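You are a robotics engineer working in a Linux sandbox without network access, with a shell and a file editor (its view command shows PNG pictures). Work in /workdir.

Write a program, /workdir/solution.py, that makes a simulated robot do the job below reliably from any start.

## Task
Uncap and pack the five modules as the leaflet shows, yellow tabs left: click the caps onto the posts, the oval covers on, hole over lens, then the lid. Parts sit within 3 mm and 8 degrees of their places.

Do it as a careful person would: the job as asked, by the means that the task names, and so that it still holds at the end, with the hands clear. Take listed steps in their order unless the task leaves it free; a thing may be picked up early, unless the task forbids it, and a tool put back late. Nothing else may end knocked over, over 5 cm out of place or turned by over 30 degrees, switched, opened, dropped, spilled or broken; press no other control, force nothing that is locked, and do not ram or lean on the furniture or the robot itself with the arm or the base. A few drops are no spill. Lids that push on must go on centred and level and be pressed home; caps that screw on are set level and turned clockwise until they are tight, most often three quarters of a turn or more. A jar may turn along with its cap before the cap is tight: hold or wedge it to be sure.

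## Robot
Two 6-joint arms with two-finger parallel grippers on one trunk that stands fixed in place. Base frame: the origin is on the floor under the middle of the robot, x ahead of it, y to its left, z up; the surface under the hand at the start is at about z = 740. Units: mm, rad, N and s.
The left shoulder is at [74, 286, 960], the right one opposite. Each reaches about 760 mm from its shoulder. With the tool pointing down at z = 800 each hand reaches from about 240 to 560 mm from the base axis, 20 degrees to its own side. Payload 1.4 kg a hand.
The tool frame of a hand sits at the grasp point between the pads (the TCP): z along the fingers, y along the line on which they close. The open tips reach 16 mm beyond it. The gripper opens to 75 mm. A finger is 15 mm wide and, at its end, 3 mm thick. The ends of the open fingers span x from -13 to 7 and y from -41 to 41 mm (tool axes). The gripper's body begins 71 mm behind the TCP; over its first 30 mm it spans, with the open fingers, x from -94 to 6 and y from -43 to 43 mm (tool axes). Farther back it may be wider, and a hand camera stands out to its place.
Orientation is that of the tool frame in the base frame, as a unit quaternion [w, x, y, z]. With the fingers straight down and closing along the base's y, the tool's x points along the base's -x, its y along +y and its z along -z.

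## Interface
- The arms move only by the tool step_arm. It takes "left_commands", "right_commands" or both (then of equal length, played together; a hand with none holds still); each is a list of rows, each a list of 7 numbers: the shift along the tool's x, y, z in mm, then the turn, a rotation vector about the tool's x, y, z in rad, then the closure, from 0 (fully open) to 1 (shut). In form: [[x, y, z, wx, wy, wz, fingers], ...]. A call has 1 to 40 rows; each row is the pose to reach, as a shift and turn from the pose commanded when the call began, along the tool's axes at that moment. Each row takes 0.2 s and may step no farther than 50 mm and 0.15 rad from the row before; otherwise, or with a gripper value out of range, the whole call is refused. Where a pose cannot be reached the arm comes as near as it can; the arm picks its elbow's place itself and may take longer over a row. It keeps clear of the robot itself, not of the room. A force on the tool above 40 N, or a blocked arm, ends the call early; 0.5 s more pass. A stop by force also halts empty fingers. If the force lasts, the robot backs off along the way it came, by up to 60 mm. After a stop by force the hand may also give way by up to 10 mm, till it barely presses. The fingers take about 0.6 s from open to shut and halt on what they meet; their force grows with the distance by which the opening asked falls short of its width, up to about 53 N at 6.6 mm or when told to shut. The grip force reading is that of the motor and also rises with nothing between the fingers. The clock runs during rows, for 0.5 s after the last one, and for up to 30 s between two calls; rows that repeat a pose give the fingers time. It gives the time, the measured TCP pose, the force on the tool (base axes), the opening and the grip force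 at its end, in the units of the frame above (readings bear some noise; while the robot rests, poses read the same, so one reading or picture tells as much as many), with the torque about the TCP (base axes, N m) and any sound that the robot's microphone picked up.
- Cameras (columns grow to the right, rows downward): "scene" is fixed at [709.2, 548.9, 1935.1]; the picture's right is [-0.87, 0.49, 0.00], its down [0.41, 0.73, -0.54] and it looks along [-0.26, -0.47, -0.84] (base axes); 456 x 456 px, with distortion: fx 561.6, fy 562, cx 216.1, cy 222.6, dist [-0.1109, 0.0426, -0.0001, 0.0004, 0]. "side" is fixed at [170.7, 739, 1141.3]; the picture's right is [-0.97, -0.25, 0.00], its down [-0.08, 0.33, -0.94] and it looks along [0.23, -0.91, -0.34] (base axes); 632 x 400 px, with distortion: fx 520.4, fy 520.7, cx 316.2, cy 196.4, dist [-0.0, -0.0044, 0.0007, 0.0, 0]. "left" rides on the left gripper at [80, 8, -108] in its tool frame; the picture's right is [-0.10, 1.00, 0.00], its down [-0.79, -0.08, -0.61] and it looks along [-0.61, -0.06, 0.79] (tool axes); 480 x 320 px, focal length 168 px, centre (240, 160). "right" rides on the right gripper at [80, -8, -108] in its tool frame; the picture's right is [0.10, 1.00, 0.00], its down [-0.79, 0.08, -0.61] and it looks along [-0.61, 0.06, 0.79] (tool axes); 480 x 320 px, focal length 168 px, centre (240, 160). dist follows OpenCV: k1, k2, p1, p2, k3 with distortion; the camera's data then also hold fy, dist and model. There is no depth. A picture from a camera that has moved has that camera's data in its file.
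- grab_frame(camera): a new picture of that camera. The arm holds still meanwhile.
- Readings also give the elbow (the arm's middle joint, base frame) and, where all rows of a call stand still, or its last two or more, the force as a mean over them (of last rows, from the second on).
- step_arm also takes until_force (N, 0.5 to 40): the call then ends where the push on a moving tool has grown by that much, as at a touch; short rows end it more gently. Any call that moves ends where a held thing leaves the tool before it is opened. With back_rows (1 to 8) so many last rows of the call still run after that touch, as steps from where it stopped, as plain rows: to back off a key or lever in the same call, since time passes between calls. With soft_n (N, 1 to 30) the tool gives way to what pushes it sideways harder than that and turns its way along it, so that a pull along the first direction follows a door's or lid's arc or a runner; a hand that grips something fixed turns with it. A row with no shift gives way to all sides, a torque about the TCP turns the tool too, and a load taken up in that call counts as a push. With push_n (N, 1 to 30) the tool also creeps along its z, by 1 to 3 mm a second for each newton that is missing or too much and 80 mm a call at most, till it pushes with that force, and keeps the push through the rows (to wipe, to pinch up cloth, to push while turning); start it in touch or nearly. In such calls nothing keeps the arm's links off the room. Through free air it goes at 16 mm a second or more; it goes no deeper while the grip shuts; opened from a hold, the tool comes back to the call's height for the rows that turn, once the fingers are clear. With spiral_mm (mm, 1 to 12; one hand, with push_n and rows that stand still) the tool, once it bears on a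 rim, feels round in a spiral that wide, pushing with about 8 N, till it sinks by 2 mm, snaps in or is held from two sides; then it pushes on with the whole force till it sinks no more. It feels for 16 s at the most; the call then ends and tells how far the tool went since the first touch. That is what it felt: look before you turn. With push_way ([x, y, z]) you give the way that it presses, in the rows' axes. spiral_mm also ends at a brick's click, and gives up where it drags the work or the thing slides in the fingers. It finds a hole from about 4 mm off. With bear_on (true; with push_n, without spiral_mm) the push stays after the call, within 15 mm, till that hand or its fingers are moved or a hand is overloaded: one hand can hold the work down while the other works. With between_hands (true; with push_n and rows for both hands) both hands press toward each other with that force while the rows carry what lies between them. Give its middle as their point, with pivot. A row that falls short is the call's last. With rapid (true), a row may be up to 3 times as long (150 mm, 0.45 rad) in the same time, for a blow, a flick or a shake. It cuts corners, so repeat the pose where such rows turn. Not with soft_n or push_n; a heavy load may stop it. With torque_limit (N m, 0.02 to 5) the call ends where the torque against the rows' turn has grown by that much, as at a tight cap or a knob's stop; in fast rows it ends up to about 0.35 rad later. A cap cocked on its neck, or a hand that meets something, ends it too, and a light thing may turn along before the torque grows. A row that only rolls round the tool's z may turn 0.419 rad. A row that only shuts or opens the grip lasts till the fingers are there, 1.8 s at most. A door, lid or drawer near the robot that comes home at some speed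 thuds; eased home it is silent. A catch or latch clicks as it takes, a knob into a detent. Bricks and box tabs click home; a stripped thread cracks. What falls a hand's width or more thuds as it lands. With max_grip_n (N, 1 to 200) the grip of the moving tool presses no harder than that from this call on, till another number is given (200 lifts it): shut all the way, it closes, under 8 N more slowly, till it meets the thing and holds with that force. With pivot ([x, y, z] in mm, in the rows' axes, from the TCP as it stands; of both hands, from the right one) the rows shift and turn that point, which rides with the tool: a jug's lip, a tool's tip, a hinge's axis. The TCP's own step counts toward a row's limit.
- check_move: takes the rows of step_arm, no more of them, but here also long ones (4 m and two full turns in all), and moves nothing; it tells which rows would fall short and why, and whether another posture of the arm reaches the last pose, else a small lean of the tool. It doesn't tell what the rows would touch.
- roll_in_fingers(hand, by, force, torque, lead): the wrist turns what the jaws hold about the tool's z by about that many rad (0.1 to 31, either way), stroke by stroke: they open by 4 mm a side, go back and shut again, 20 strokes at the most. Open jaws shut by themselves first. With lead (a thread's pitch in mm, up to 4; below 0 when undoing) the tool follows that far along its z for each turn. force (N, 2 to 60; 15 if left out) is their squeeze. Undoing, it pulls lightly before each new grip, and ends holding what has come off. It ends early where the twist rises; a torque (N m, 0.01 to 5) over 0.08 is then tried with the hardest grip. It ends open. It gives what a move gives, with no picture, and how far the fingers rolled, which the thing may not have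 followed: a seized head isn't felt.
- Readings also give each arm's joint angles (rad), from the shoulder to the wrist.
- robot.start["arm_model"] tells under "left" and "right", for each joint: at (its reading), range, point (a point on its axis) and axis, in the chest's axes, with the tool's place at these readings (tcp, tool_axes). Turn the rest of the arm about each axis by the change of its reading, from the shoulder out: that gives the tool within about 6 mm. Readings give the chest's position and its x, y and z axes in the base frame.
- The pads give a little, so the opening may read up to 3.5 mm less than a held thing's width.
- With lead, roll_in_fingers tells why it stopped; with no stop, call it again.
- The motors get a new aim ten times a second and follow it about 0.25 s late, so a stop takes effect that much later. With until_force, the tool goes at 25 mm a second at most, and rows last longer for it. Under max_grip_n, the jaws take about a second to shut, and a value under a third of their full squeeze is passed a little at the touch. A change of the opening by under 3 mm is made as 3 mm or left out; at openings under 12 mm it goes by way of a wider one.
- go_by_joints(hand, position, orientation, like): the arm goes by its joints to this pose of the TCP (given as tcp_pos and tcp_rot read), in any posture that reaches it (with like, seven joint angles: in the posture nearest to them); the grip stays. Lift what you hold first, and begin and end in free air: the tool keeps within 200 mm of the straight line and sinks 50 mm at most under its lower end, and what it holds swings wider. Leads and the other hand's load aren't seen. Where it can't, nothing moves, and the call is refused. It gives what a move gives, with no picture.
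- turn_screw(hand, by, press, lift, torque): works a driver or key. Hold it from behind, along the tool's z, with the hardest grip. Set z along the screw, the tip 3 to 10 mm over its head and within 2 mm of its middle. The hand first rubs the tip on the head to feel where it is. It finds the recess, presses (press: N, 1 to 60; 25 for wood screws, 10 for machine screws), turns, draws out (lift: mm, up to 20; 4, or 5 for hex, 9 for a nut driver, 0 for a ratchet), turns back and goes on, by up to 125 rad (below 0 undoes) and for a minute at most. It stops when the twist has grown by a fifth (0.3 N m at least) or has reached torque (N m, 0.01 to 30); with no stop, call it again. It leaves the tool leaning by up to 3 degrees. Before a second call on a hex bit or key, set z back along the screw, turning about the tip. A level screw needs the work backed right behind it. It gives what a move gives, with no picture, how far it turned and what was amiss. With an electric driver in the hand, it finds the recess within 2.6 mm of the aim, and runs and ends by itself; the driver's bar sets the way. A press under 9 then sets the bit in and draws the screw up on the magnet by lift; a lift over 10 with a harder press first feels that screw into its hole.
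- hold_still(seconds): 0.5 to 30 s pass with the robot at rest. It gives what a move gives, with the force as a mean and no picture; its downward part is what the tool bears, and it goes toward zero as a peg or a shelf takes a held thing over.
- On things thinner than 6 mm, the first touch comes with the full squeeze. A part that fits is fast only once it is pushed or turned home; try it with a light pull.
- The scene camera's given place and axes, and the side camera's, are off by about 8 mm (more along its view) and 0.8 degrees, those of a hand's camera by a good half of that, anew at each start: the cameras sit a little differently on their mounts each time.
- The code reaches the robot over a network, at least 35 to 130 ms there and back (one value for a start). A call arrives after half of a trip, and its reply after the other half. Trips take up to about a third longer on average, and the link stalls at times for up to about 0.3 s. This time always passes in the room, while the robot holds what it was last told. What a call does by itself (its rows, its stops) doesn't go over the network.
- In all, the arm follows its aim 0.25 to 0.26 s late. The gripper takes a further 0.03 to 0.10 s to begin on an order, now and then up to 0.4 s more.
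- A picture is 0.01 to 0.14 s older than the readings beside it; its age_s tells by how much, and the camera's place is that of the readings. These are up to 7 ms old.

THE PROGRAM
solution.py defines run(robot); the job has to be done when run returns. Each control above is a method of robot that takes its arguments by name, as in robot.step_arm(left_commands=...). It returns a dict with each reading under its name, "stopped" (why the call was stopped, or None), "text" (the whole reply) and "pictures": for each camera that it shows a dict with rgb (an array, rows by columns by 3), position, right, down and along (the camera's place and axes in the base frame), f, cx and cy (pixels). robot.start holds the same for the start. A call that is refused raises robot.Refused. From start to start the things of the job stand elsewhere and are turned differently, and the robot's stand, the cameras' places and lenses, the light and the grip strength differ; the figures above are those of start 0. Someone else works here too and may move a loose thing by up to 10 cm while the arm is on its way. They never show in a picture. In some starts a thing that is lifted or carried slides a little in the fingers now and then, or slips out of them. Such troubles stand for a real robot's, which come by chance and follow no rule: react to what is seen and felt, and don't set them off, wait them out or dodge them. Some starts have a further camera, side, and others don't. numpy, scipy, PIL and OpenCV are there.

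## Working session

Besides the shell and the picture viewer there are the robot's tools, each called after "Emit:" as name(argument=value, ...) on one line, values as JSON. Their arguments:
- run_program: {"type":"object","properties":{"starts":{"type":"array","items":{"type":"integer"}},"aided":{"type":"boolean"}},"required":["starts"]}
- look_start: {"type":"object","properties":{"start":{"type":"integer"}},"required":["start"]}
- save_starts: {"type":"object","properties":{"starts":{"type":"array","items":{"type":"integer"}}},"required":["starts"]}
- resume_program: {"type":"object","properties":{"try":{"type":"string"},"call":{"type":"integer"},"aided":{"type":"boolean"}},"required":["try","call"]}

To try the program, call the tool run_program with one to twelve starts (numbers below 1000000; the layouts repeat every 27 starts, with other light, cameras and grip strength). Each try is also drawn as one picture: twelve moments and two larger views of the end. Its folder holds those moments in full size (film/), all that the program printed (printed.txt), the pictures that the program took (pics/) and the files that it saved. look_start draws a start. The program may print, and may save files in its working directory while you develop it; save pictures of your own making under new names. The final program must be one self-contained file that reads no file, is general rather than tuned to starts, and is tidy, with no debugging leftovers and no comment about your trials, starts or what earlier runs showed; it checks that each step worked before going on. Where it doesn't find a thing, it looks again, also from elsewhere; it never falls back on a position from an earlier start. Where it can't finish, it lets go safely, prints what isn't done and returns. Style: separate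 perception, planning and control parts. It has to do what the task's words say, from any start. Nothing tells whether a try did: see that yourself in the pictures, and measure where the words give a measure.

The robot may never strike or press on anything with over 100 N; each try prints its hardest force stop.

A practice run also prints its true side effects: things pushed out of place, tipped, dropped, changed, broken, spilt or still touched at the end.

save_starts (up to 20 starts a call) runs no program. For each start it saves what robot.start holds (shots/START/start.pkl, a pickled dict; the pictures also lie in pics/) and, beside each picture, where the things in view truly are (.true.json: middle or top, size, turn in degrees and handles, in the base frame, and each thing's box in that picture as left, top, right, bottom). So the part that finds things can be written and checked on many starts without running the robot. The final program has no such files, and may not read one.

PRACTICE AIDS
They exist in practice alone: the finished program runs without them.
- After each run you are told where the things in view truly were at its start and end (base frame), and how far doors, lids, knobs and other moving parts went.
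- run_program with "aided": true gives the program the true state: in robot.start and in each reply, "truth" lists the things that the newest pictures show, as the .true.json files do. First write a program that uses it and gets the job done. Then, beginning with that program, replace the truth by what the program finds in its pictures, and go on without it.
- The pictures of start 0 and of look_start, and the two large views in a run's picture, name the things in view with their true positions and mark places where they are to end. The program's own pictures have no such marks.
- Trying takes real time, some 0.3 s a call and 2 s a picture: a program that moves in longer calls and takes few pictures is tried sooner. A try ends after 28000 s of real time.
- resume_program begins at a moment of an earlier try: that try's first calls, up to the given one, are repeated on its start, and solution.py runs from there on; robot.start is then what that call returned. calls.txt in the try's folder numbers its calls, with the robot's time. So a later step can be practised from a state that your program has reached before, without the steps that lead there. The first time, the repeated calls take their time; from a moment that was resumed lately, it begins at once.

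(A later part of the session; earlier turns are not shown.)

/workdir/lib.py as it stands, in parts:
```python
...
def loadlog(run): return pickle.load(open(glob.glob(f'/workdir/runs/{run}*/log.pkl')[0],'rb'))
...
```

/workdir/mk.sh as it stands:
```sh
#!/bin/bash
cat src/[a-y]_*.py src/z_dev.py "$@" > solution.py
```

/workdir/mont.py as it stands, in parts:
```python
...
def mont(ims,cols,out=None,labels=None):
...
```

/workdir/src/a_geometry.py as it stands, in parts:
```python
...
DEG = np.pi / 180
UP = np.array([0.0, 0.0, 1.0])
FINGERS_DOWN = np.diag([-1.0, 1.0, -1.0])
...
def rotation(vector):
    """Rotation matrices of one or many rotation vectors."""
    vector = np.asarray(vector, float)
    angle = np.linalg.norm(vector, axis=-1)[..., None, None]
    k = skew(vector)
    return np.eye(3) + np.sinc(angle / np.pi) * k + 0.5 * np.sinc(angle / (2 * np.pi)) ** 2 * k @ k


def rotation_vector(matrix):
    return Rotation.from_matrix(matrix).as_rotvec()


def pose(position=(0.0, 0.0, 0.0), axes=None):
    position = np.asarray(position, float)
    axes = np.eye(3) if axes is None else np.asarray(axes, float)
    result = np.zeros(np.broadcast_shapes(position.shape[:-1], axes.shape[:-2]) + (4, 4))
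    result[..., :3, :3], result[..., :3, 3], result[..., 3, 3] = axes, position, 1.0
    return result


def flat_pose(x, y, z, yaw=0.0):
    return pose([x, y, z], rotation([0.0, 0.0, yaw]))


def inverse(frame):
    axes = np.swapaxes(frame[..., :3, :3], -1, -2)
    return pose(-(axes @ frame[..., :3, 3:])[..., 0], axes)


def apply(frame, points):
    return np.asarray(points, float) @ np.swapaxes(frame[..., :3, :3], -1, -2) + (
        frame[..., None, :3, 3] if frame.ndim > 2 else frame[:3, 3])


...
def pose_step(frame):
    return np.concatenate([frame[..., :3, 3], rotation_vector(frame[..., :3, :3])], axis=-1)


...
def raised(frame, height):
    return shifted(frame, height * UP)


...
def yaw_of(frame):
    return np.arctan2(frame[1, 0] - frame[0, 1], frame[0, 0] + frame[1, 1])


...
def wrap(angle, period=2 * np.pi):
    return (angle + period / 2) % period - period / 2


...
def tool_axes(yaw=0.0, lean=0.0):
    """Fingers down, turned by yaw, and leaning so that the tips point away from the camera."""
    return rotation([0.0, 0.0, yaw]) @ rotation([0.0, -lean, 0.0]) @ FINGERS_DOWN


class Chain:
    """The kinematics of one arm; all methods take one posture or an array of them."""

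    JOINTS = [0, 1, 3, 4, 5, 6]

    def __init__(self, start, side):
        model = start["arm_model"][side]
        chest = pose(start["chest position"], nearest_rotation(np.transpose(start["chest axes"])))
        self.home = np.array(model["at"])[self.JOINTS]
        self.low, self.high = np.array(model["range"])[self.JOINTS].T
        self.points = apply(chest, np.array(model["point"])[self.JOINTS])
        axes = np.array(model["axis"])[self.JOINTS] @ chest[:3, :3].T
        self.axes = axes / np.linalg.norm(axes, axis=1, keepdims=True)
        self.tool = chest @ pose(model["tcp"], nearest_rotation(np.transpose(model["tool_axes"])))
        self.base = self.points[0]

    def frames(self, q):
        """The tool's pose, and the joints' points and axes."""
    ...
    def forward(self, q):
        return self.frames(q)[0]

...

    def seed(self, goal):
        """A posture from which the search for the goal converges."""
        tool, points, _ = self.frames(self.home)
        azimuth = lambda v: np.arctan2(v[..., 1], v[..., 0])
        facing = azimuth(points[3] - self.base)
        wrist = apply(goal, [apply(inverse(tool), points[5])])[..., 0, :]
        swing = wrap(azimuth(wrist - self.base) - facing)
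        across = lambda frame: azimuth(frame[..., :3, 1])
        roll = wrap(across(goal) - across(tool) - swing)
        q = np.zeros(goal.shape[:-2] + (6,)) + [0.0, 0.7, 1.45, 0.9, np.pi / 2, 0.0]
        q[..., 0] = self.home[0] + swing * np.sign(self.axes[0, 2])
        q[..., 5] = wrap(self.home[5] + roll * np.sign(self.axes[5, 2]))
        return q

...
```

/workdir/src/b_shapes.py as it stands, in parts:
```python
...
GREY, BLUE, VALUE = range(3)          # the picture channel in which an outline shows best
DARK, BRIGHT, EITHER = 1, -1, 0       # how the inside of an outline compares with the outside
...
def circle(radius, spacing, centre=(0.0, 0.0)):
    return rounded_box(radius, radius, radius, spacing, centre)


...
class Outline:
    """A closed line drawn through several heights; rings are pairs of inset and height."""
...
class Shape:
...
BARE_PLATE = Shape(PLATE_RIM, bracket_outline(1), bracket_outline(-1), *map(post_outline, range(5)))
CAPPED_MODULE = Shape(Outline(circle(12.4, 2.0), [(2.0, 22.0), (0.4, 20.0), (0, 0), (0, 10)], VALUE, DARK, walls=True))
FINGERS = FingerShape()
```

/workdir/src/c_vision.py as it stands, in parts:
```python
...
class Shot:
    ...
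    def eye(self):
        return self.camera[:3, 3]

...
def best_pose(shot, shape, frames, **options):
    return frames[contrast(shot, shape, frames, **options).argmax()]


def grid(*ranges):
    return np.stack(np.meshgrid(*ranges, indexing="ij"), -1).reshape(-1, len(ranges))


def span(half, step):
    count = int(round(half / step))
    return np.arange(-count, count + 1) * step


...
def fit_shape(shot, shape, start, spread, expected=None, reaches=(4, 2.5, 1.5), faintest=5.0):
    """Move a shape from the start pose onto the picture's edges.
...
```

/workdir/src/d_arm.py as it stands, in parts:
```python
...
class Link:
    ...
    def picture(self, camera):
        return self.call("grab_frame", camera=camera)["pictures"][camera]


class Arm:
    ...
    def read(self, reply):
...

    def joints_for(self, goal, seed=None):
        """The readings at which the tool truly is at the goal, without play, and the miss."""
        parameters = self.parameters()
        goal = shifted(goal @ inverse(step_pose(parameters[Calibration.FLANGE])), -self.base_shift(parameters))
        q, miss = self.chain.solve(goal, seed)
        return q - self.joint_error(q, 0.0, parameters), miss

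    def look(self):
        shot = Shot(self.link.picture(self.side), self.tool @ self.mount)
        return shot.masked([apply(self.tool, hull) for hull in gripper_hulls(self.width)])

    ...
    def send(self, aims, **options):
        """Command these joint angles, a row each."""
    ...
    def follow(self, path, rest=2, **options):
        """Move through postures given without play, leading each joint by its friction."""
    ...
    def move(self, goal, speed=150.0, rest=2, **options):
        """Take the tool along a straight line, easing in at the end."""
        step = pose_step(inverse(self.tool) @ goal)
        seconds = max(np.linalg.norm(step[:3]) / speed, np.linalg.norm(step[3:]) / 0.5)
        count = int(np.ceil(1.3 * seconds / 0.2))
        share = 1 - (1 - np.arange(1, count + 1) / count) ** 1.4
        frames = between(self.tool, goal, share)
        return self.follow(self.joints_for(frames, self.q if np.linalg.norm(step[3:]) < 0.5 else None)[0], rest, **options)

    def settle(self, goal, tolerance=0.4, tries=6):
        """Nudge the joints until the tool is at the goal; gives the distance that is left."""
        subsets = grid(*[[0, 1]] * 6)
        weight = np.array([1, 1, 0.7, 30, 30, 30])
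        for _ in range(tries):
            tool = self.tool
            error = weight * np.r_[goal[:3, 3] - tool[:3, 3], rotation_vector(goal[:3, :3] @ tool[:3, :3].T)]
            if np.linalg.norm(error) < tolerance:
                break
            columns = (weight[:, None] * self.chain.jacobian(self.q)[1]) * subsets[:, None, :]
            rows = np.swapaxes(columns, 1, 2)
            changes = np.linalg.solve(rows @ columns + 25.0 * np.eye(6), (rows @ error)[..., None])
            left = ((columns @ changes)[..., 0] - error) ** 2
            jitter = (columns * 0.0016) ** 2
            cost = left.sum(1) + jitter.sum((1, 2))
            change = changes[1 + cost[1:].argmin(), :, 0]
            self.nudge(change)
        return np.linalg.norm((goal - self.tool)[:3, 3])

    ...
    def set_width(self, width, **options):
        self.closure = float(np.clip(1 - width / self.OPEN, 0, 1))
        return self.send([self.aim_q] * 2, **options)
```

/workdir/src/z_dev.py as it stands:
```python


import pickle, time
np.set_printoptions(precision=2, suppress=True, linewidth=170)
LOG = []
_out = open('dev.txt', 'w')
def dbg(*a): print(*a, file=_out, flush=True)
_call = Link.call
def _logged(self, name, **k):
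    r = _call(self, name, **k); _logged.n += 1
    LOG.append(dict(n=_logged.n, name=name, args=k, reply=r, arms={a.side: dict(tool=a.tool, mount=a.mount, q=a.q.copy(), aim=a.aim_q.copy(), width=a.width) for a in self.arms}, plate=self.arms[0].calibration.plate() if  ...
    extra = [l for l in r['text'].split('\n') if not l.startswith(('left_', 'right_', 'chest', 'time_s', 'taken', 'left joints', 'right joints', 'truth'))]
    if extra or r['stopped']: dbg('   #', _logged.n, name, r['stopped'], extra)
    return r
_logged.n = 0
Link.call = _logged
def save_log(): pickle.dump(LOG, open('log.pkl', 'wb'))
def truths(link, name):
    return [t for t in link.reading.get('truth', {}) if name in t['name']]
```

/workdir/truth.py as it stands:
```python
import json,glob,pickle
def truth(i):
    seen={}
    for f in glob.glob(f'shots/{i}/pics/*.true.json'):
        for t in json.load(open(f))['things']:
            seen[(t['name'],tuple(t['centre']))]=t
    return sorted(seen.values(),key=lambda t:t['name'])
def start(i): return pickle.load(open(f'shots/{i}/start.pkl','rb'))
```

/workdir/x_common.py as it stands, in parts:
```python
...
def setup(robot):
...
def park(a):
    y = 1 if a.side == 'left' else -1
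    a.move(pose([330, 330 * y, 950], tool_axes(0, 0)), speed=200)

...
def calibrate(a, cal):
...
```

View /workdir/v/a.png

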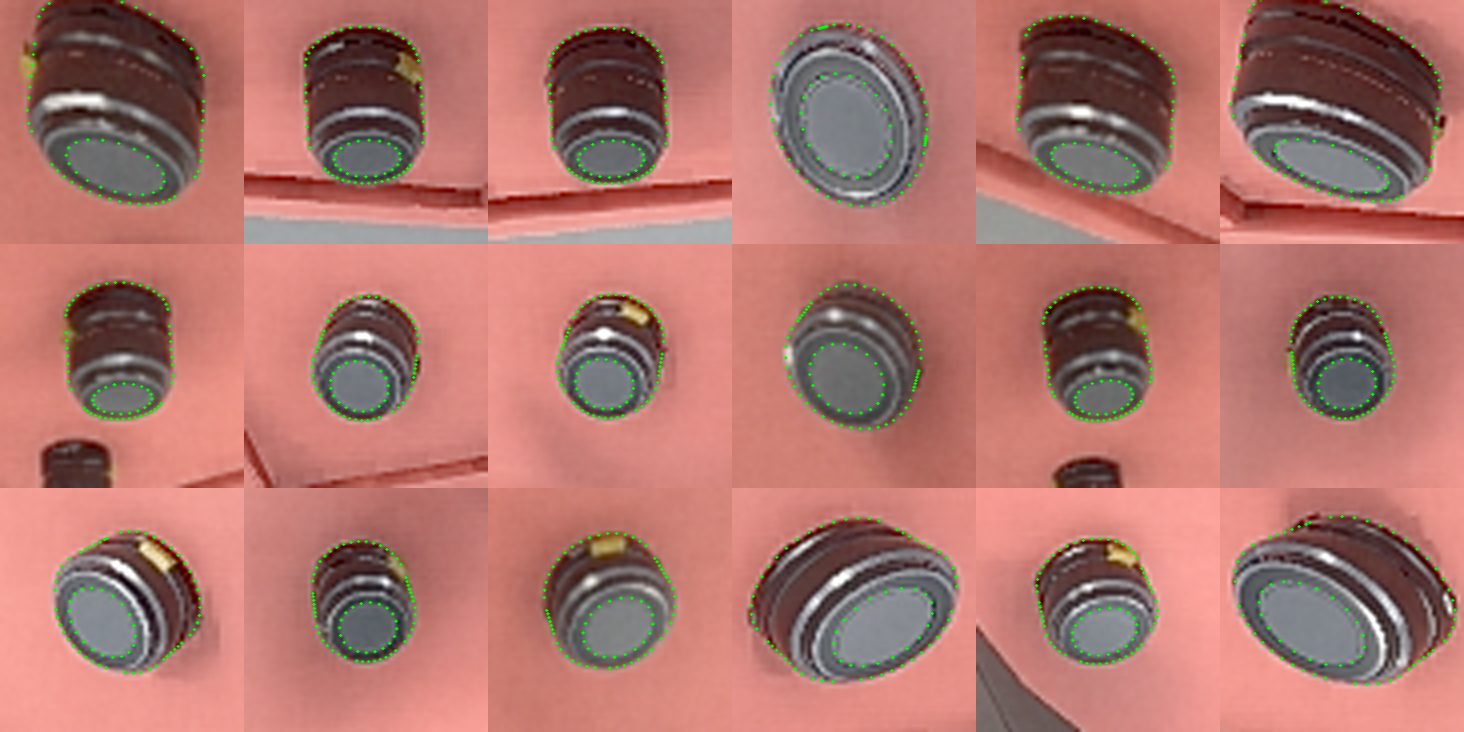

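```bash
cd /workdir; python3 - <<'E'
s=open('src/a_geometry.py').read()
i=s.index('    def seed(self, goal):')
s=s[:i]+'''    def posture(self, goal):
        """Joint angles for the goal in closed form, and by how much the arm is too short."""
        wrist = apply(goal, [self.WRIST])[..., 0, :] - self.base
        azimuth = np.arctan2(wrist[..., 1], wrist[..., 0])
        axes = rotation(-azimuth[..., None] * UP) @ goal[..., :3, :3]
        pitch = np.arctan2(axes[..., 0, 2], axes[..., 2, 2]) % (2 * np.pi)
        sway = np.arcsin(np.clip(axes[..., 1, 2], -1, 1))
        out = np.hypot(wrist[..., 0], wrist[..., 1]) - self.SHOULDER[0] - self.KNUCKLE * np.sin(pitch)
        up = wrist[..., 2] - self.SHOULDER[1] - self.KNUCKLE * np.cos(pitch)
        stretch = np.hypot(out, up)
        bend = np.arccos(np.clip((stretch ** 2 - self.UPPER ** 2 - self.FORE ** 2) / (2 * self.UPPER * self.FORE), -1, 1))
        lift = np.arctan2(out, up) - np.arctan2(self.FORE * np.sin(bend), self.UPPER + self.FORE * np.cos(bend))
        elbow = bend + self.STRAIGHT
        unrolled = rotation((pitch - np.pi)[..., None] * [0, 1, 0]) @ rotation(sway[..., None] * [1, 0, 0]) @ FINGERS_DOWN
        rolled = np.swapaxes(unrolled, -1, -2) @ axes
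        roll = np.arctan2(-rolled[..., 1, 0], rolled[..., 0, 0])
        q = np.stack([-azimuth, lift, elbow, pitch - lift - elbow, np.pi / 2 + sway, roll], -1)
        return q, np.maximum(stretch - self.UPPER - self.FORE, 0)

    def solve(self, goal):
        """Exact joint angles for the goal, and by how much the arm is too short."""
        q, short = self.posture(goal)
        scale = np.array([1, 1, 1, 200, 200, 200.0])
        for _ in range(2):
            tool, jacobian = self.jacobian(q)
            turn = rotation_vector(goal[..., :3, :3] @ np.swapaxes(tool[..., :3, :3], -1, -2))
            error = np.concatenate([goal[..., :3, 3] - tool[..., :3, 3], turn], -1) * scale
            weighted = np.swapaxes(jacobian * scale[:, None], -1, -2)
            normal = weighted @ np.swapaxes(weighted, -1, -2) + 25.0 * np.eye(6)
            q = q + np.linalg.solve(normal, weighted @ error[..., None])[..., 0] * (short == 0)[..., None]
        return q, short

    def margin(self, q):
        """How far the posture is from the joints' stops and from a straight elbow."""
        low = np.where(np.arange(6) == 2, self.STRAIGHT + 0.15, self.low)
        return np.minimum(q - low, self.high - q).min(-1)
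'''
s=s.replace('''    JOINTS = [0, 1, 3, 4, 5, 6]
''','''    JOINTS = [0, 1, 3, 4, 5, 6]
    SHOULDER = (20.0, 40.9)                     # from the foot: outward and up
    UPPER, FORE, KNUCKLE = 264.0, 252.26, 73.9  # lengths of the links
    STRAIGHT = 0.2401                           # the reading of a straight elbow
    WRIST = (-44.05, 0.0, -166.4)               # where the last two axes cross, in the tool frame
''')
open('src/a_geometry.py','w').write(s)
s=open('src/d_arm.py').read()
s=s.replace("def joints_for(self, goal, seed=None):","def joints_for(self, goal):").replace("self.chain.solve(goal, seed)","self.chain.solve(goal)")
s=s.replace("self.joints_for(frames, self.q if np.linalg.norm(step[3:]) < 0.5 else None)[0]","self.joints_for(frames)[0]")
s=s.replace('''    def settle(self''','''    def swing(self, q, rest=2):
        """Go to a posture along a straight line in joint space."""
        count = int(np.abs(q - self.q).max() / 0.1) + 1
        return self.follow(self.q + (q - self.q) * (np.arange(1, count + 1) / count)[:, None], rest)

    def settle(self''')
open('src/d_arm.py','w').write(s)
s=open('src/b_shapes.py').read()
i=s.index('CAPPED_MODULE ='); j=s.index('FINGERS = FingerShape')
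s=s[:i]+'''CAPPED_MODULE = Shape(Outline(circle(12.15, 2.0), [(2.65, 21.4), (0.1, 17.0), (0, 16.0), (0, 0)], VALUE, DARK, walls=True),
                      Outline(circle(6.82, 2.0), [(0, 21.4)], GREY, BRIGHT))
'''+s[j:]
open('src/b_shapes.py','w').write(s)
E
python3 - <<'E'
from lib import *
for h in('left','right'):
    c=Chain(start(3),h); q=np.random.default_rng(0).uniform([-1,0,.5,-1,.2,-2],[1,1,2.2,1.2,2.9,2],(500,6)); T=c.forward(q); k=np.hypot(*(apply(T,[c.WRIST])[:,0]-c.base)[:,:2].T)>120
    print(np.abs(c.posture(T)[0]-q)[k].max(0)*1e3,np.abs(c.solve(T)[0]-q)[k].max(0)*1e3)
E
cat >> x_common.py <<'E'

def grasp_top(yaw, lean, height, depth=5):
    return pose([0, 0, height], tool_axes(yaw, lean)) @ pose([0, 0, -16 + depth])
FLIP = pose(axes=rotation([np.pi, 0, 0]))
def grasp_under(yaw, lean, height, depth=4):
    return pose([0, 0, height]) @ FLIP @ grasp_top(yaw, lean, 0, depth)
FLAT = [5, 5, 1.5, .004, .004, .001]
def locate(a, shape, guess, reach=8, spread=FLAT):
    shot = a.look()
    st = best_pose(shot, shape, guess @ pose(grid(span(reach, 1), span(reach, 1), [0])))
    return fit_shape(shot, shape, st, spread, guess), shot
def meeting(H, T, gh, sides=(1, -1), lt=(-30, -20)):
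    """module pose and T's grasp with the best margins; gh = H's tool in the module frame"""
    s = 1 if H.side == 'left' else -1
    g = grid(np.arange(-40, 41, 10) * DEG, np.arange(55, 100, 5) * DEG, np.arange(0, 360, 10) * DEG)
    Rm = rotation(np.outer(s * g[:, 0], UP)) @ rotation(np.outer(-s * g[:, 1], [1, 0, 0])) @ rotation(np.outer(g[:, 2], UP))
    M = pose([380, 0, 860], Rm)
    qh, sh = H.chain.posture(M @ gh); mh = np.where(sh > 0, -9, H.chain.margin(qh))
    best = (-9,)
    yaw_h = np.arctan2(gh[1, 1], gh[0, 1]) - np.pi / 2
    for sg in sides:
        for l in lt:
            gt = pose(axes=rotation(yaw_h * UP)) @ grasp_under(sg * np.pi / 2, l * DEG, 4.0)
            qt, st = T.chain.posture(M @ gt); m = np.minimum(mh, np.where(st > 0, -9, T.chain.margin(qt))); k = m.argmax()
            if m[k] > best[0]: best = (m[k], M[k], gt, g[k] / DEG, sg, l)
    dbg('meeting', best[0] / DEG, best[3:]); return best[1], best[2]
E
cat > e6.py <<'E'
def run(robot):
    link, cal, arms = setup(robot); L, R = arms['left'], arms['right']
    try:
        park(L); calibrate(R, cal); park(R); calibrate(L, cal)
        t = sorted([t for t in robot.start['truth'] if t['name'] == 'sample module'], key=lambda t: t['centre'][1])[0]
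        P = flat_pose(*t['centre'][:2], 748.0, t['yaw'] * DEG)
        yaw = min(np.arange(4) * np.pi / 2, key=lambda y: abs(wrap(y + yaw_of(P) - azimuth(L, P[:3, 3]))))
        gh = grasp_top(yaw, 15 * DEG, 16.5, 3.5); dbg('yaw', yaw / DEG)
        L.set_width(42)
        for h in (50, 14):
            L.move(raised(P @ gh, h), rest=3); fit, _ = locate(L, CAPPED_MODULE, P); dbg(fit.pose[:3, 3] - P[:3, 3], fit.share); P = fit.pose
        L.move(P @ gh, speed=30); L.settle(P @ gh)
        fit, _ = locate(L, CAPPED_MODULE, P); dbg(fit.pose[:3, 3] - P[:3, 3], fit.share); P = fit.pose
        L.set_width(0, max_grip_n=25); dbg('width', L.width)
        L.move(raised(L.tool, 80), speed=60)
        fit, _ = locate(L, CAPPED_MODULE, L.tool @ inverse(gh), 4); g = inverse(fit.pose) @ L.tool; dbg('in hand', pose_step(inverse(gh) @ g), fit.share); gh = g
        M, gt = meeting(L, R, gh)
        L.swing(L.joints_for(raised(M @ gh, 30))[0]); L.move(M @ gh, rest=3); L.look()
        M = L.tool @ inverse(gh)
        R.set_width(45)
        R.swing(R.joints_for(raised(M @ pose([0, 0, -70]) @ gt, 30))[0])
        for d in (60, 30, 14):
            R.move(M @ pose([0, 0, -d]) @ gt, rest=3, speed=50); R.look(); L.look()
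            dbg(pose_step(inverse(M @ pose([0, 0, -d]) @ gt) @ R.tool))
        link.picture('side')
        pickle.dump(dict(M=M, gh=gh, gt=gt), open('x.pkl', 'wb'))
    finally:
        save_log()
E
./mk.sh x_common.py e6.py
```

```text
[   0.83    2.38    4.69 6284.06    0.85    2.16] [   0.      0.03    0.07 6283.19    0.      0.02]
[1995.27    2.      4.3  6283.13 2721.06 3997.58] [20921.61 26718.34 52822.34 46377.34 14553.57 33081.39]
```

Emit:
run_program(starts=[24], aided=true)

```text
start 24: the program crashed; ended at 7 s after 4 calls; force stops 0; side effects: none; picture: runs/010_start24/film.png
truly, at the start (base frame, mm): blister strip middle [310.0, -299.0, 746.0], turned -86.0 degrees; sample module middle [412.0, 304.0, 758.0], turned -71.0 degrees; sample module middle [379.0, 205.0, 758.0], turned -166.0 degrees; sample module middle [338.0, 271.0, 758.0], turned 4.0 degrees; sample module middle [295.0, 338.0, 758.0], turned -126.0 degrees; sample module middle [261.0, 236.0, 758.0], turned 54.0 degrees; round transport cap middle [412.0, 304.0, 765.0], turned -71.0 degrees; oval face cover middle [406.0, -262.0, 753.0], turned 169.0 degrees; round transport cap middle [379.0, 205.0, 765.0], turned -166.0 degrees; oval face cover middle [461.0, -327.0, 753.0], turned 99.0 degrees; round transport cap middle [338.0, 271.0, 765.0], turned 4.0 degrees; oval face cover middle [616.0, -304.0, 745.0], turned 54.0 degrees; round transport cap middle [295.0, 338.0, 765.0], turned -126.0 degrees; oval face cover middle [477.0, -455.0, 745.0], turned 40.0 degrees; round transport cap middle [261.0, 236.0, 765.0], turned 54.0 degrees; oval face cover middle [475.0, -400.0, 753.0], turned 17.0 degrees
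truly, at the end (base frame, mm): blister strip middle [310.0, -299.0, 746.0], turned -86.0 degrees; sample module middle [412.0, 304.0, 758.0], turned -71.0 degrees; sample module middle [379.0, 205.0, 758.0], turned -166.0 degrees; sample module middle [338.0, 271.0, 758.0], turned 4.0 degrees; sample module middle [295.0, 338.0, 758.0], turned -126.0 degrees; sample module middle [261.0, 236.0, 758.0], turned 54.0 degrees; round transport cap middle [412.0, 304.0, 765.0], turned -71.0 degrees; oval face cover middle [406.0, -262.0, 753.0], turned 169.0 degrees; round transport cap middle [379.0, 205.0, 765.0], turned -166.0 degrees; oval face cover middle [461.0, -327.0, 753.0], turned 99.0 degrees; round transport cap middle [338.0, 271.0, 765.0], turned 4.0 degrees; oval face cover middle [616.0, -304.0, 745.0], turned 54.0 degrees; round transport cap middle [295.0, 338.0, 765.0], turned -126.0 degrees; oval face cover middle [477.0, -455.0, 745.0], turned 40.0 degrees; round transport cap middle [261.0, 236.0, 765.0], turned 54.0 degrees; oval face cover middle [475.0, -400.0, 753.0], turned 17.0 degrees
Traceback (most recent call last):
  File "solution.py", line 897, in run
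    park(L); calibrate(R, cal); park(R); calibrate(L, cal)
             ~~~~~~~~~^^^^^^^^
  File "solution.py", line 862, in calibrate
    a.move(goal, speed=200, rest=3)
    ~~~~~~^^^^^^^^^^^^^^^^^^^^^^^^^
  File "solution.py", line 767, in move
    return self.follow(self.joints_for(frames)[0], rest, **options)
           ~~~~~~~~~~~^^^^^^^^^^^^^^^^^^^^^^^^^^^^^^^^^^^^^^^^^^^^^
  File "solution.py", line 746, in follow
    reply = self.send(self.spaced(aims + aims[-1:] * rest), **options)
  File "solution.py", line 719, in send
    reply = self.link.call("step_arm", **{self.side + "_commands": self.rows(part)}, **options)
  File "solution.py", line 817, in _logged
    r = _call(self, name, **k); _logged.n += 1
  File "solution.py", line 619, in call
    reply = getattr(self.robot, name)(**arguments)
Refused: row 1 steps farther than a row can; nothing moved
```

```bash
cd /workdir; python3 - <<'E'
from lib import *
c=Chain(start(3),'right'); T,p,a=c.frames(np.array([0,.45,1.6,1.09,np.pi/2,0])); print(a,c.low/DEG,c.high/DEG,T)
E
```

```text
[[ 0.  0.  1.]
 [ 0.  1. -0.]
 [ 0.  1. -0.]
 [ 0.  1.  0.]
 [-1.  0. -0.]
 [ 0.  0. -1.]] [-148.  -88.    2.  -88.    2. -118.] [173. 118. 175.  88. 178. 118.] [[  -1.      0.      0.    396.11]
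 [   0.      1.      0.   -300.14]
 [  -0.      0.     -1.    897.53]
 [   0.      0.      0.      1.  ]]
```

```bash
cd /workdir; python3 - <<'E'
s=open('src/a_geometry.py').read()
s=s.replace("""        self.base = self.points[0]
""","""        self.base = self.points[0]
        self.mirror = 1 if side == "left" else -1
""")
s=s.replace("""        q = np.stack([-azimuth, lift, elbow, pitch - lift - elbow, np.pi / 2 + sway, roll], -1)
""","""        q = np.stack([-self.mirror * azimuth, lift, elbow, pitch - lift - elbow,
                      np.pi / 2 + self.mirror * sway, self.mirror * roll], -1)
""")
open('src/a_geometry.py','w').write(s)
E
python3 - <<'E'
from lib import *
for h in('left','right'):
    c=Chain(start(3),h); q=np.random.default_rng(0).uniform([-1,0,.5,-.4,.2,-2],[1,1,2.2,1.2,2.9,2],(500,6)); T=c.forward(q); k=np.hypot(*(apply(T,[c.WRIST])[:,0]-c.base)[:,:2].T)>120
    print(np.abs(c.posture(T)[0]-q)[k].max(0)*1e3,np.abs(c.solve(T)[0]-q)[k].max(0)*1e3)
E
./mk.sh x_common.py e6.py
```

```text
[0.76 1.83 3.83 2.1  0.85 1.95] [0.   0.03 0.07 0.06 0.   0.02]
[0.74 2.17 4.38 2.09 0.47 1.66] [0.   0.01 0.03 0.03 0.   0.01]
```

Emit:
run_program(starts=[24], aided=true)

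```text
start 24: the program ran to its end; ended at 127 s after 68 calls; force stops 0; side effects: strip cap is still touched; picture: runs/011_start24/film.png
truly, at the start (base frame, mm): blister strip middle [310.0, -299.0, 746.0], turned -86.0 degrees; sample module middle [412.0, 304.0, 758.0], turned -71.0 degrees; sample module middle [379.0, 205.0, 758.0], turned -166.0 degrees; sample module middle [338.0, 271.0, 758.0], turned 4.0 degrees; sample module middle [295.0, 338.0, 758.0], turned -126.0 degrees; sample module middle [261.0, 236.0, 758.0], turned 54.0 degrees; round transport cap middle [412.0, 304.0, 765.0], turned -71.0 degrees; oval face cover middle [406.0, -262.0, 753.0], turned 169.0 degrees; round transport cap middle [379.0, 205.0, 765.0], turned -166.0 degrees; oval face cover middle [461.0, -327.0, 753.0], turned 99.0 degrees; round transport cap middle [338.0, 271.0, 765.0], turned 4.0 degrees; oval face cover middle [616.0, -304.0, 745.0], turned 54.0 degrees; round transport cap middle [295.0, 338.0, 765.0], turned -126.0 degrees; oval face cover middle [477.0, -455.0, 745.0], turned 40.0 degrees; round transport cap middle [261.0, 236.0, 765.0], turned 54.0 degrees; oval face cover middle [475.0, -400.0, 753.0], turned 17.0 degrees
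truly, at the end (base frame, mm): blister strip middle [310.0, -299.0, 746.0], turned -86.0 degrees; sample module middle [412.0, 304.0, 758.0], turned -71.0 degrees; sample module middle [377.0, 5.0, 863.0], turned 173.0 degrees; sample module middle [338.0, 271.0, 758.0], turned 4.0 degrees; sample module middle [295.0, 338.0, 758.0], turned -126.0 degrees; sample module middle [261.0, 236.0, 758.0], turned 54.0 degrees; round transport cap middle [412.0, 304.0, 765.0], turned -71.0 degrees; oval face cover middle [406.0, -262.0, 753.0], turned 169.0 degrees; round transport cap middle [378.0, 11.0, 865.0], turned 173.0 degrees; oval face cover middle [461.0, -327.0, 753.0], turned 99.0 degrees; round transport cap middle [338.0, 271.0, 765.0], turned 4.0 degrees; oval face cover middle [616.0, -304.0, 745.0], turned 54.0 degrees; round transport cap middle [295.0, 338.0, 765.0], turned -126.0 degrees; oval face cover middle [477.0, -455.0, 745.0], turned 40.0 degrees; round transport cap middle [261.0, 236.0, 765.0], turned 54.0 degrees; oval face cover middle [475.0, -400.0, 753.0], turned 17.0 degrees
```

```bash
cd /workdir; grep -v extra runs/011_start24/dev.txt; cat >> lib.py <<'E'
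def last_pics(run,n=6,cols=2,s=1.5,skip=0,box=None,gamma=1.,out='v/a.png'):
    P=[e for e in loadlog(run) if e['name']=='grab_frame']; P=P[len(P)-n-skip:len(P)-skip]; ims=[]
    for e in P:
        (k,p),=e['reply']['pictures'].items(); im=p['rgb'][...,::-1]
        if box and k in('left','right'): im=im[box[1]:box[3],box[0]:box[2]]; f=s
        else: f=s*((box[2]-box[0]) if box else 480)/im.shape[1]
        ims.append(cv2.resize((255*(im/255.)**gamma).astype(np.uint8),None,fx=f,fy=f,interpolation=cv2.INTER_CUBIC))
    mont(ims,cols,out,['%d %s'%(e['n'],e['args']['camera']) for e in P])
E
python3 -c "
from lib import *
last_pics('011',8,2,2.2,box=(90,40,390,200),gamma=.7)"
```

```text
yaw 180.0
[0.19 0.34 0.93] 0.9868421052631579
[ 0.96 -0.57 -0.91] 0.9868421052631579
[ 0.6   0.67 -0.54] 0.9473684210526315
width 23.2
in hand [ 0.94 -0.38  0.42 -0.    0.    0.  ] 0.9310344827586207
meeting 27.733511118527908 (array([-10.,  70., 190.]), 1, -30)
[2.95 0.66 0.58 0.   0.   0.01]
[-1.27 -1.25  0.33  0.    0.   -0.  ]
[ 1.88 -0.39  0.74  0.    0.    0.01]
```

View /workdir/v/a.png

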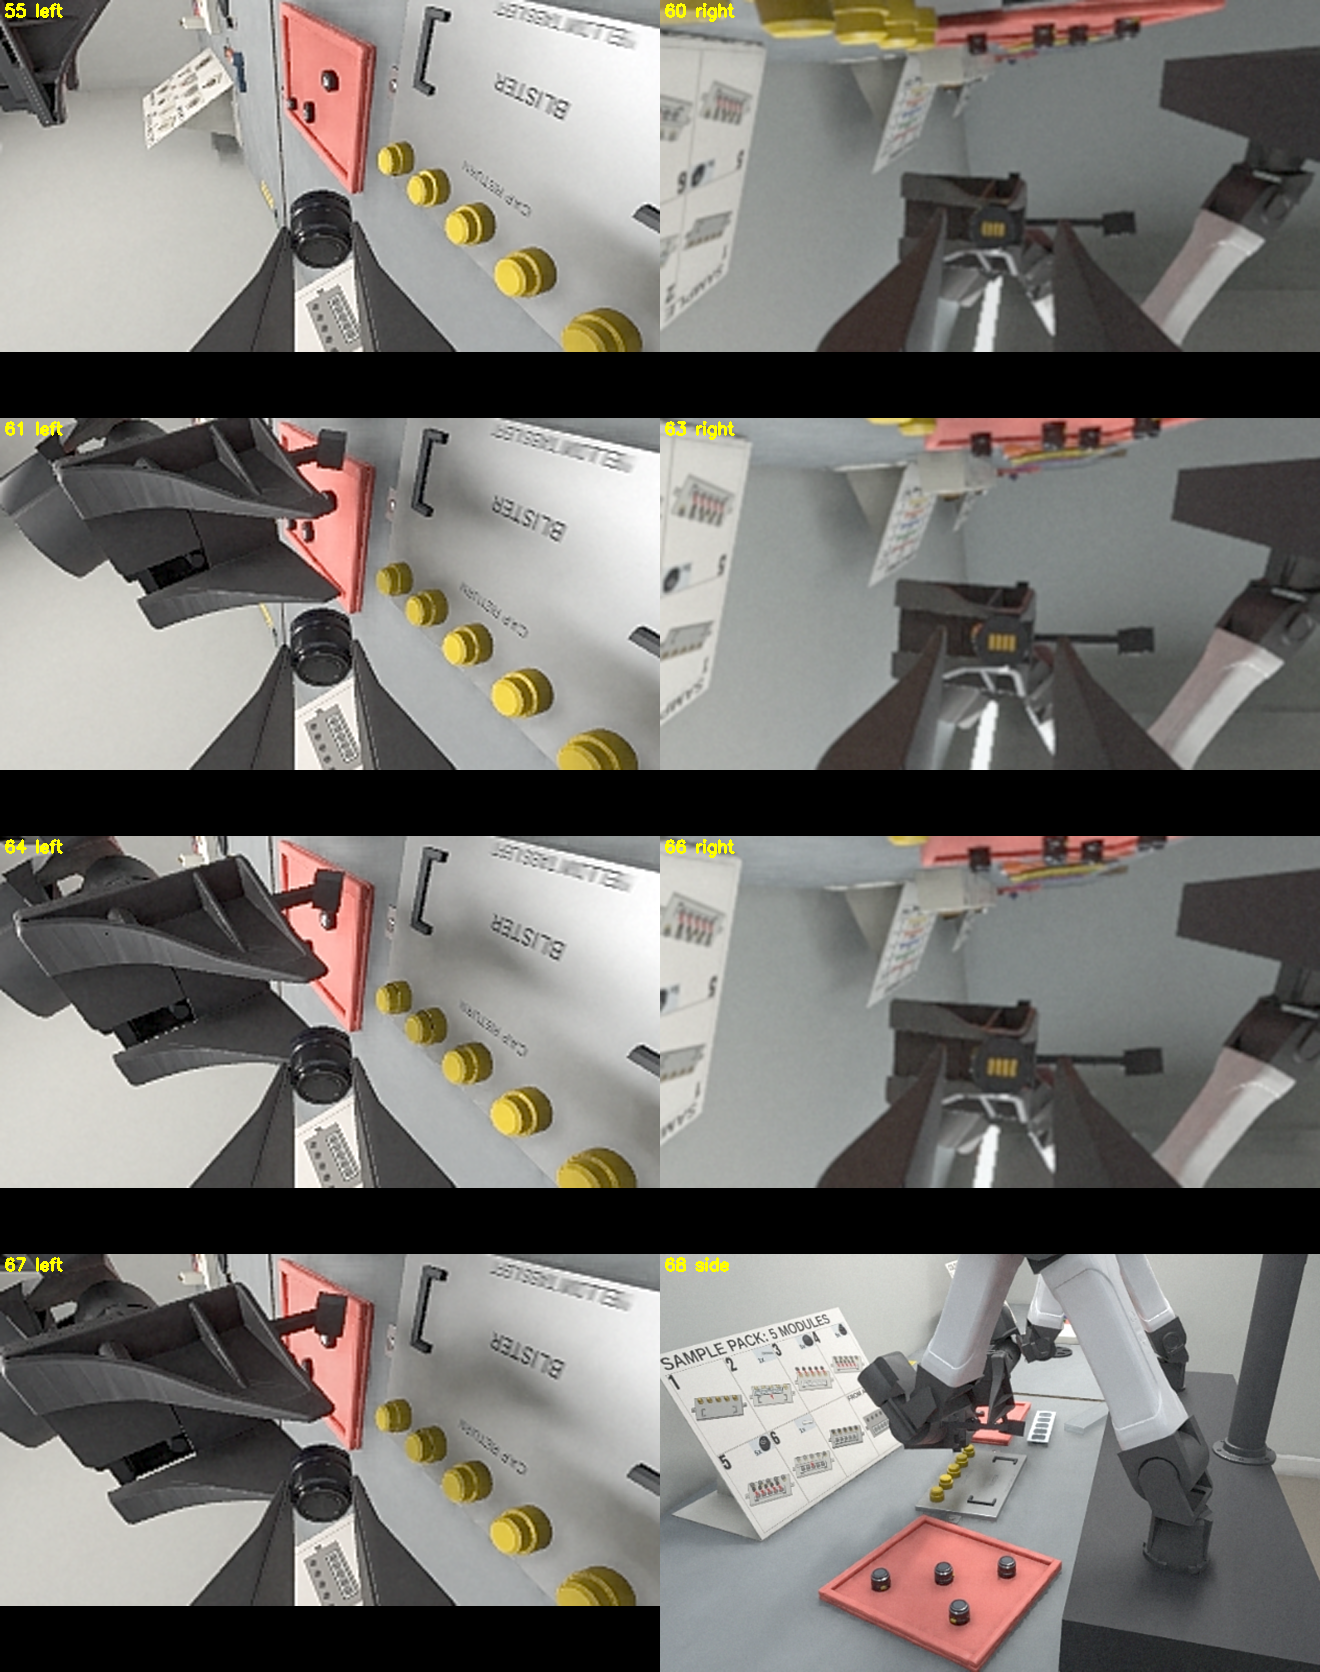

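```bash
cd /workdir
cat >> src/z_dev.py <<'E'
def checkpoint(link, **v):
    robot, link.robot = link.robot, None
    pickle.dump((link, v), open('ck%d.pkl' % _logged.n, 'wb')); link.robot = robot; dbg('checkpoint', _logged.n)
def restore(robot, run, n):
    import glob
    link, v = pickle.load(open(glob.glob(f'/workdir/runs/{run}*/ck{n}.pkl')[0], 'rb'))
    link.robot = robot; _logged.n = n
    return link, v
import sys as _sys, types as _types
_m = _types.ModuleType('sol'); _sys.modules['sol'] = _m
for _k, _v in list(globals().items()):
    if isinstance(_v, type) and _v.__module__ == __name__: _v.__module__ = 'sol'; setattr(_m, _k, _v)
E
python3 - <<'E'
s=open('e6.py').read()
s=s.replace("""        link.picture('side')
        pickle.dump(dict(M=M, gh=gh, gt=gt), open('x.pkl', 'wb'))
""","""        checkpoint(link, M=M, gh=gh, gt=gt)
        R.move(M @ gt, speed=20); R.settle(M @ gt); R.look(); L.look()
        r = R.set_width(0, max_grip_n=40); dbg('width', R.width, pose_step(inverse(M @ gt) @ R.tool), pose_step(inverse(M @ gh) @ L.tool)); R.look(); L.look()
        checkpoint(link, M=M, gh=gh, gt=gt)
        for d in (5, 10, 15, 20, 30, 40):
            r = L.send([L.joints_for(M @ pose([0, 0, d]) @ gh)[0]] * 2)
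            dbg(d, (inverse(M) @ L.tool @ inverse(gh))[:3, 3], (inverse(M) @ R.tool @ inverse(gt))[:3, 3], L.force @ M[:3, :3], R.force @ M[:3, :3], L.width, R.width)
        R.look(); L.look()
        checkpoint(link, M=M, gh=gh, gt=gt)
""")
open('e6.py','w').write(s)
E
./mk.sh x_common.py e6.py
```

```text
(no output)
```

Emit:
run_program(starts=[24], aided=true)

```text
start 24: the program ran to its end; ended at 135 s after 79 calls; force stops 0; side effects: strip module is still touched; strip cap is still touched; picture: runs/012_start24/film.png
truly, at the start (base frame, mm): blister strip middle [310.0, -299.0, 746.0], turned -86.0 degrees; sample module middle [412.0, 304.0, 758.0], turned -71.0 degrees; sample module middle [379.0, 205.0, 758.0], turned -166.0 degrees; sample module middle [338.0, 271.0, 758.0], turned 4.0 degrees; sample module middle [295.0, 338.0, 758.0], turned -126.0 degrees; sample module middle [261.0, 236.0, 758.0], turned 54.0 degrees; round transport cap middle [412.0, 304.0, 765.0], turned -71.0 degrees; oval face cover middle [406.0, -262.0, 753.0], turned 169.0 degrees; round transport cap middle [379.0, 205.0, 765.0], turned -166.0 degrees; oval face cover middle [461.0, -327.0, 753.0], turned 99.0 degrees; round transport cap middle [338.0, 271.0, 765.0], turned 4.0 degrees; oval face cover middle [616.0, -304.0, 745.0], turned 54.0 degrees; round transport cap middle [295.0, 338.0, 765.0], turned -126.0 degrees; oval face cover middle [477.0, -455.0, 745.0], turned 40.0 degrees; round transport cap middle [261.0, 236.0, 765.0], turned 54.0 degrees; oval face cover middle [475.0, -400.0, 753.0], turned 17.0 degrees
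truly, at the end (base frame, mm): blister strip middle [310.0, -299.0, 746.0], turned -86.0 degrees; sample module middle [412.0, 304.0, 758.0], turned -71.0 degrees; sample module middle [373.0, 13.0, 864.0], turned 174.0 degrees; sample module middle [338.0, 271.0, 758.0], turned 4.0 degrees; sample module middle [295.0, 338.0, 758.0], turned -126.0 degrees; sample module middle [261.0, 236.0, 758.0], turned 54.0 degrees; round transport cap middle [412.0, 304.0, 765.0], turned -71.0 degrees; oval face cover middle [406.0, -262.0, 753.0], turned 169.0 degrees; round transport cap middle [379.0, 48.0, 863.0], turned 176.0 degrees; oval face cover middle [461.0, -327.0, 753.0], turned 99.0 degrees; round transport cap middle [338.0, 271.0, 765.0], turned 4.0 degrees; oval face cover middle [616.0, -304.0, 745.0], turned 54.0 degrees; round transport cap middle [295.0, 338.0, 765.0], turned -126.0 degrees; oval face cover middle [477.0, -455.0, 745.0], turned 40.0 degrees; round transport cap middle [261.0, 236.0, 765.0], turned 54.0 degrees; oval face cover middle [475.0, -400.0, 753.0], turned 17.0 degrees
```

```bash
cd /workdir; grep -v extra runs/012_start24/dev.txt | tail -n +10; python3 -c "
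from lib import *
last_pics('012',6,2,4,box=(160,60,320,170),gamma=.6)"
```

```text
[ 0.8   0.8  -0.57  0.    0.    0.  ]
checkpoint 64
width 24.0 [ 0.04 -1.7   0.38  0.01  0.   -0.01] [ 0.56  1.51 -0.62  0.    0.   -0.01]
checkpoint 71
5 [ 0.6  -1.67  0.83] [-1.83 -0.17  0.4 ] [-0.48 -0.86 -0.93] [-0.38  0.31 -0.05] 23.2 24.0
10 [ 2.13 -2.37  2.54] [-0.68 -0.85  1.5 ] [-0.55  0.29 -3.39] [ 0.48 -1.1   1.24] 23.2 24.0
15 [ 5.29 -3.96  4.68] [ 0.65 -1.26  2.53] [-0.34  0.53 -4.73] [ 0.85 -1.23  1.68] 23.2 24.0
   # 75 step_arm None ['heard: pop']
20 [ 5.34 -5.09 10.62] [ 1.14 -1.42  3.28] [-0.18 -0.3  -2.59] [ 0.02 -0.84  1.94] 23.2 24.0
30 [  4.32 -12.11  22.73] [ 1.13 -1.42  3.28] [-0.57 -1.73 -3.21] [0.39 0.39 0.21] 23.2 24.0
40 [  3.34 -16.22  31.37] [ 1.   -1.28  3.44] [ 1.07 -2.32 -1.59] [-0.36  1.    0.12] 23.2 24.0
checkpoint 79
```

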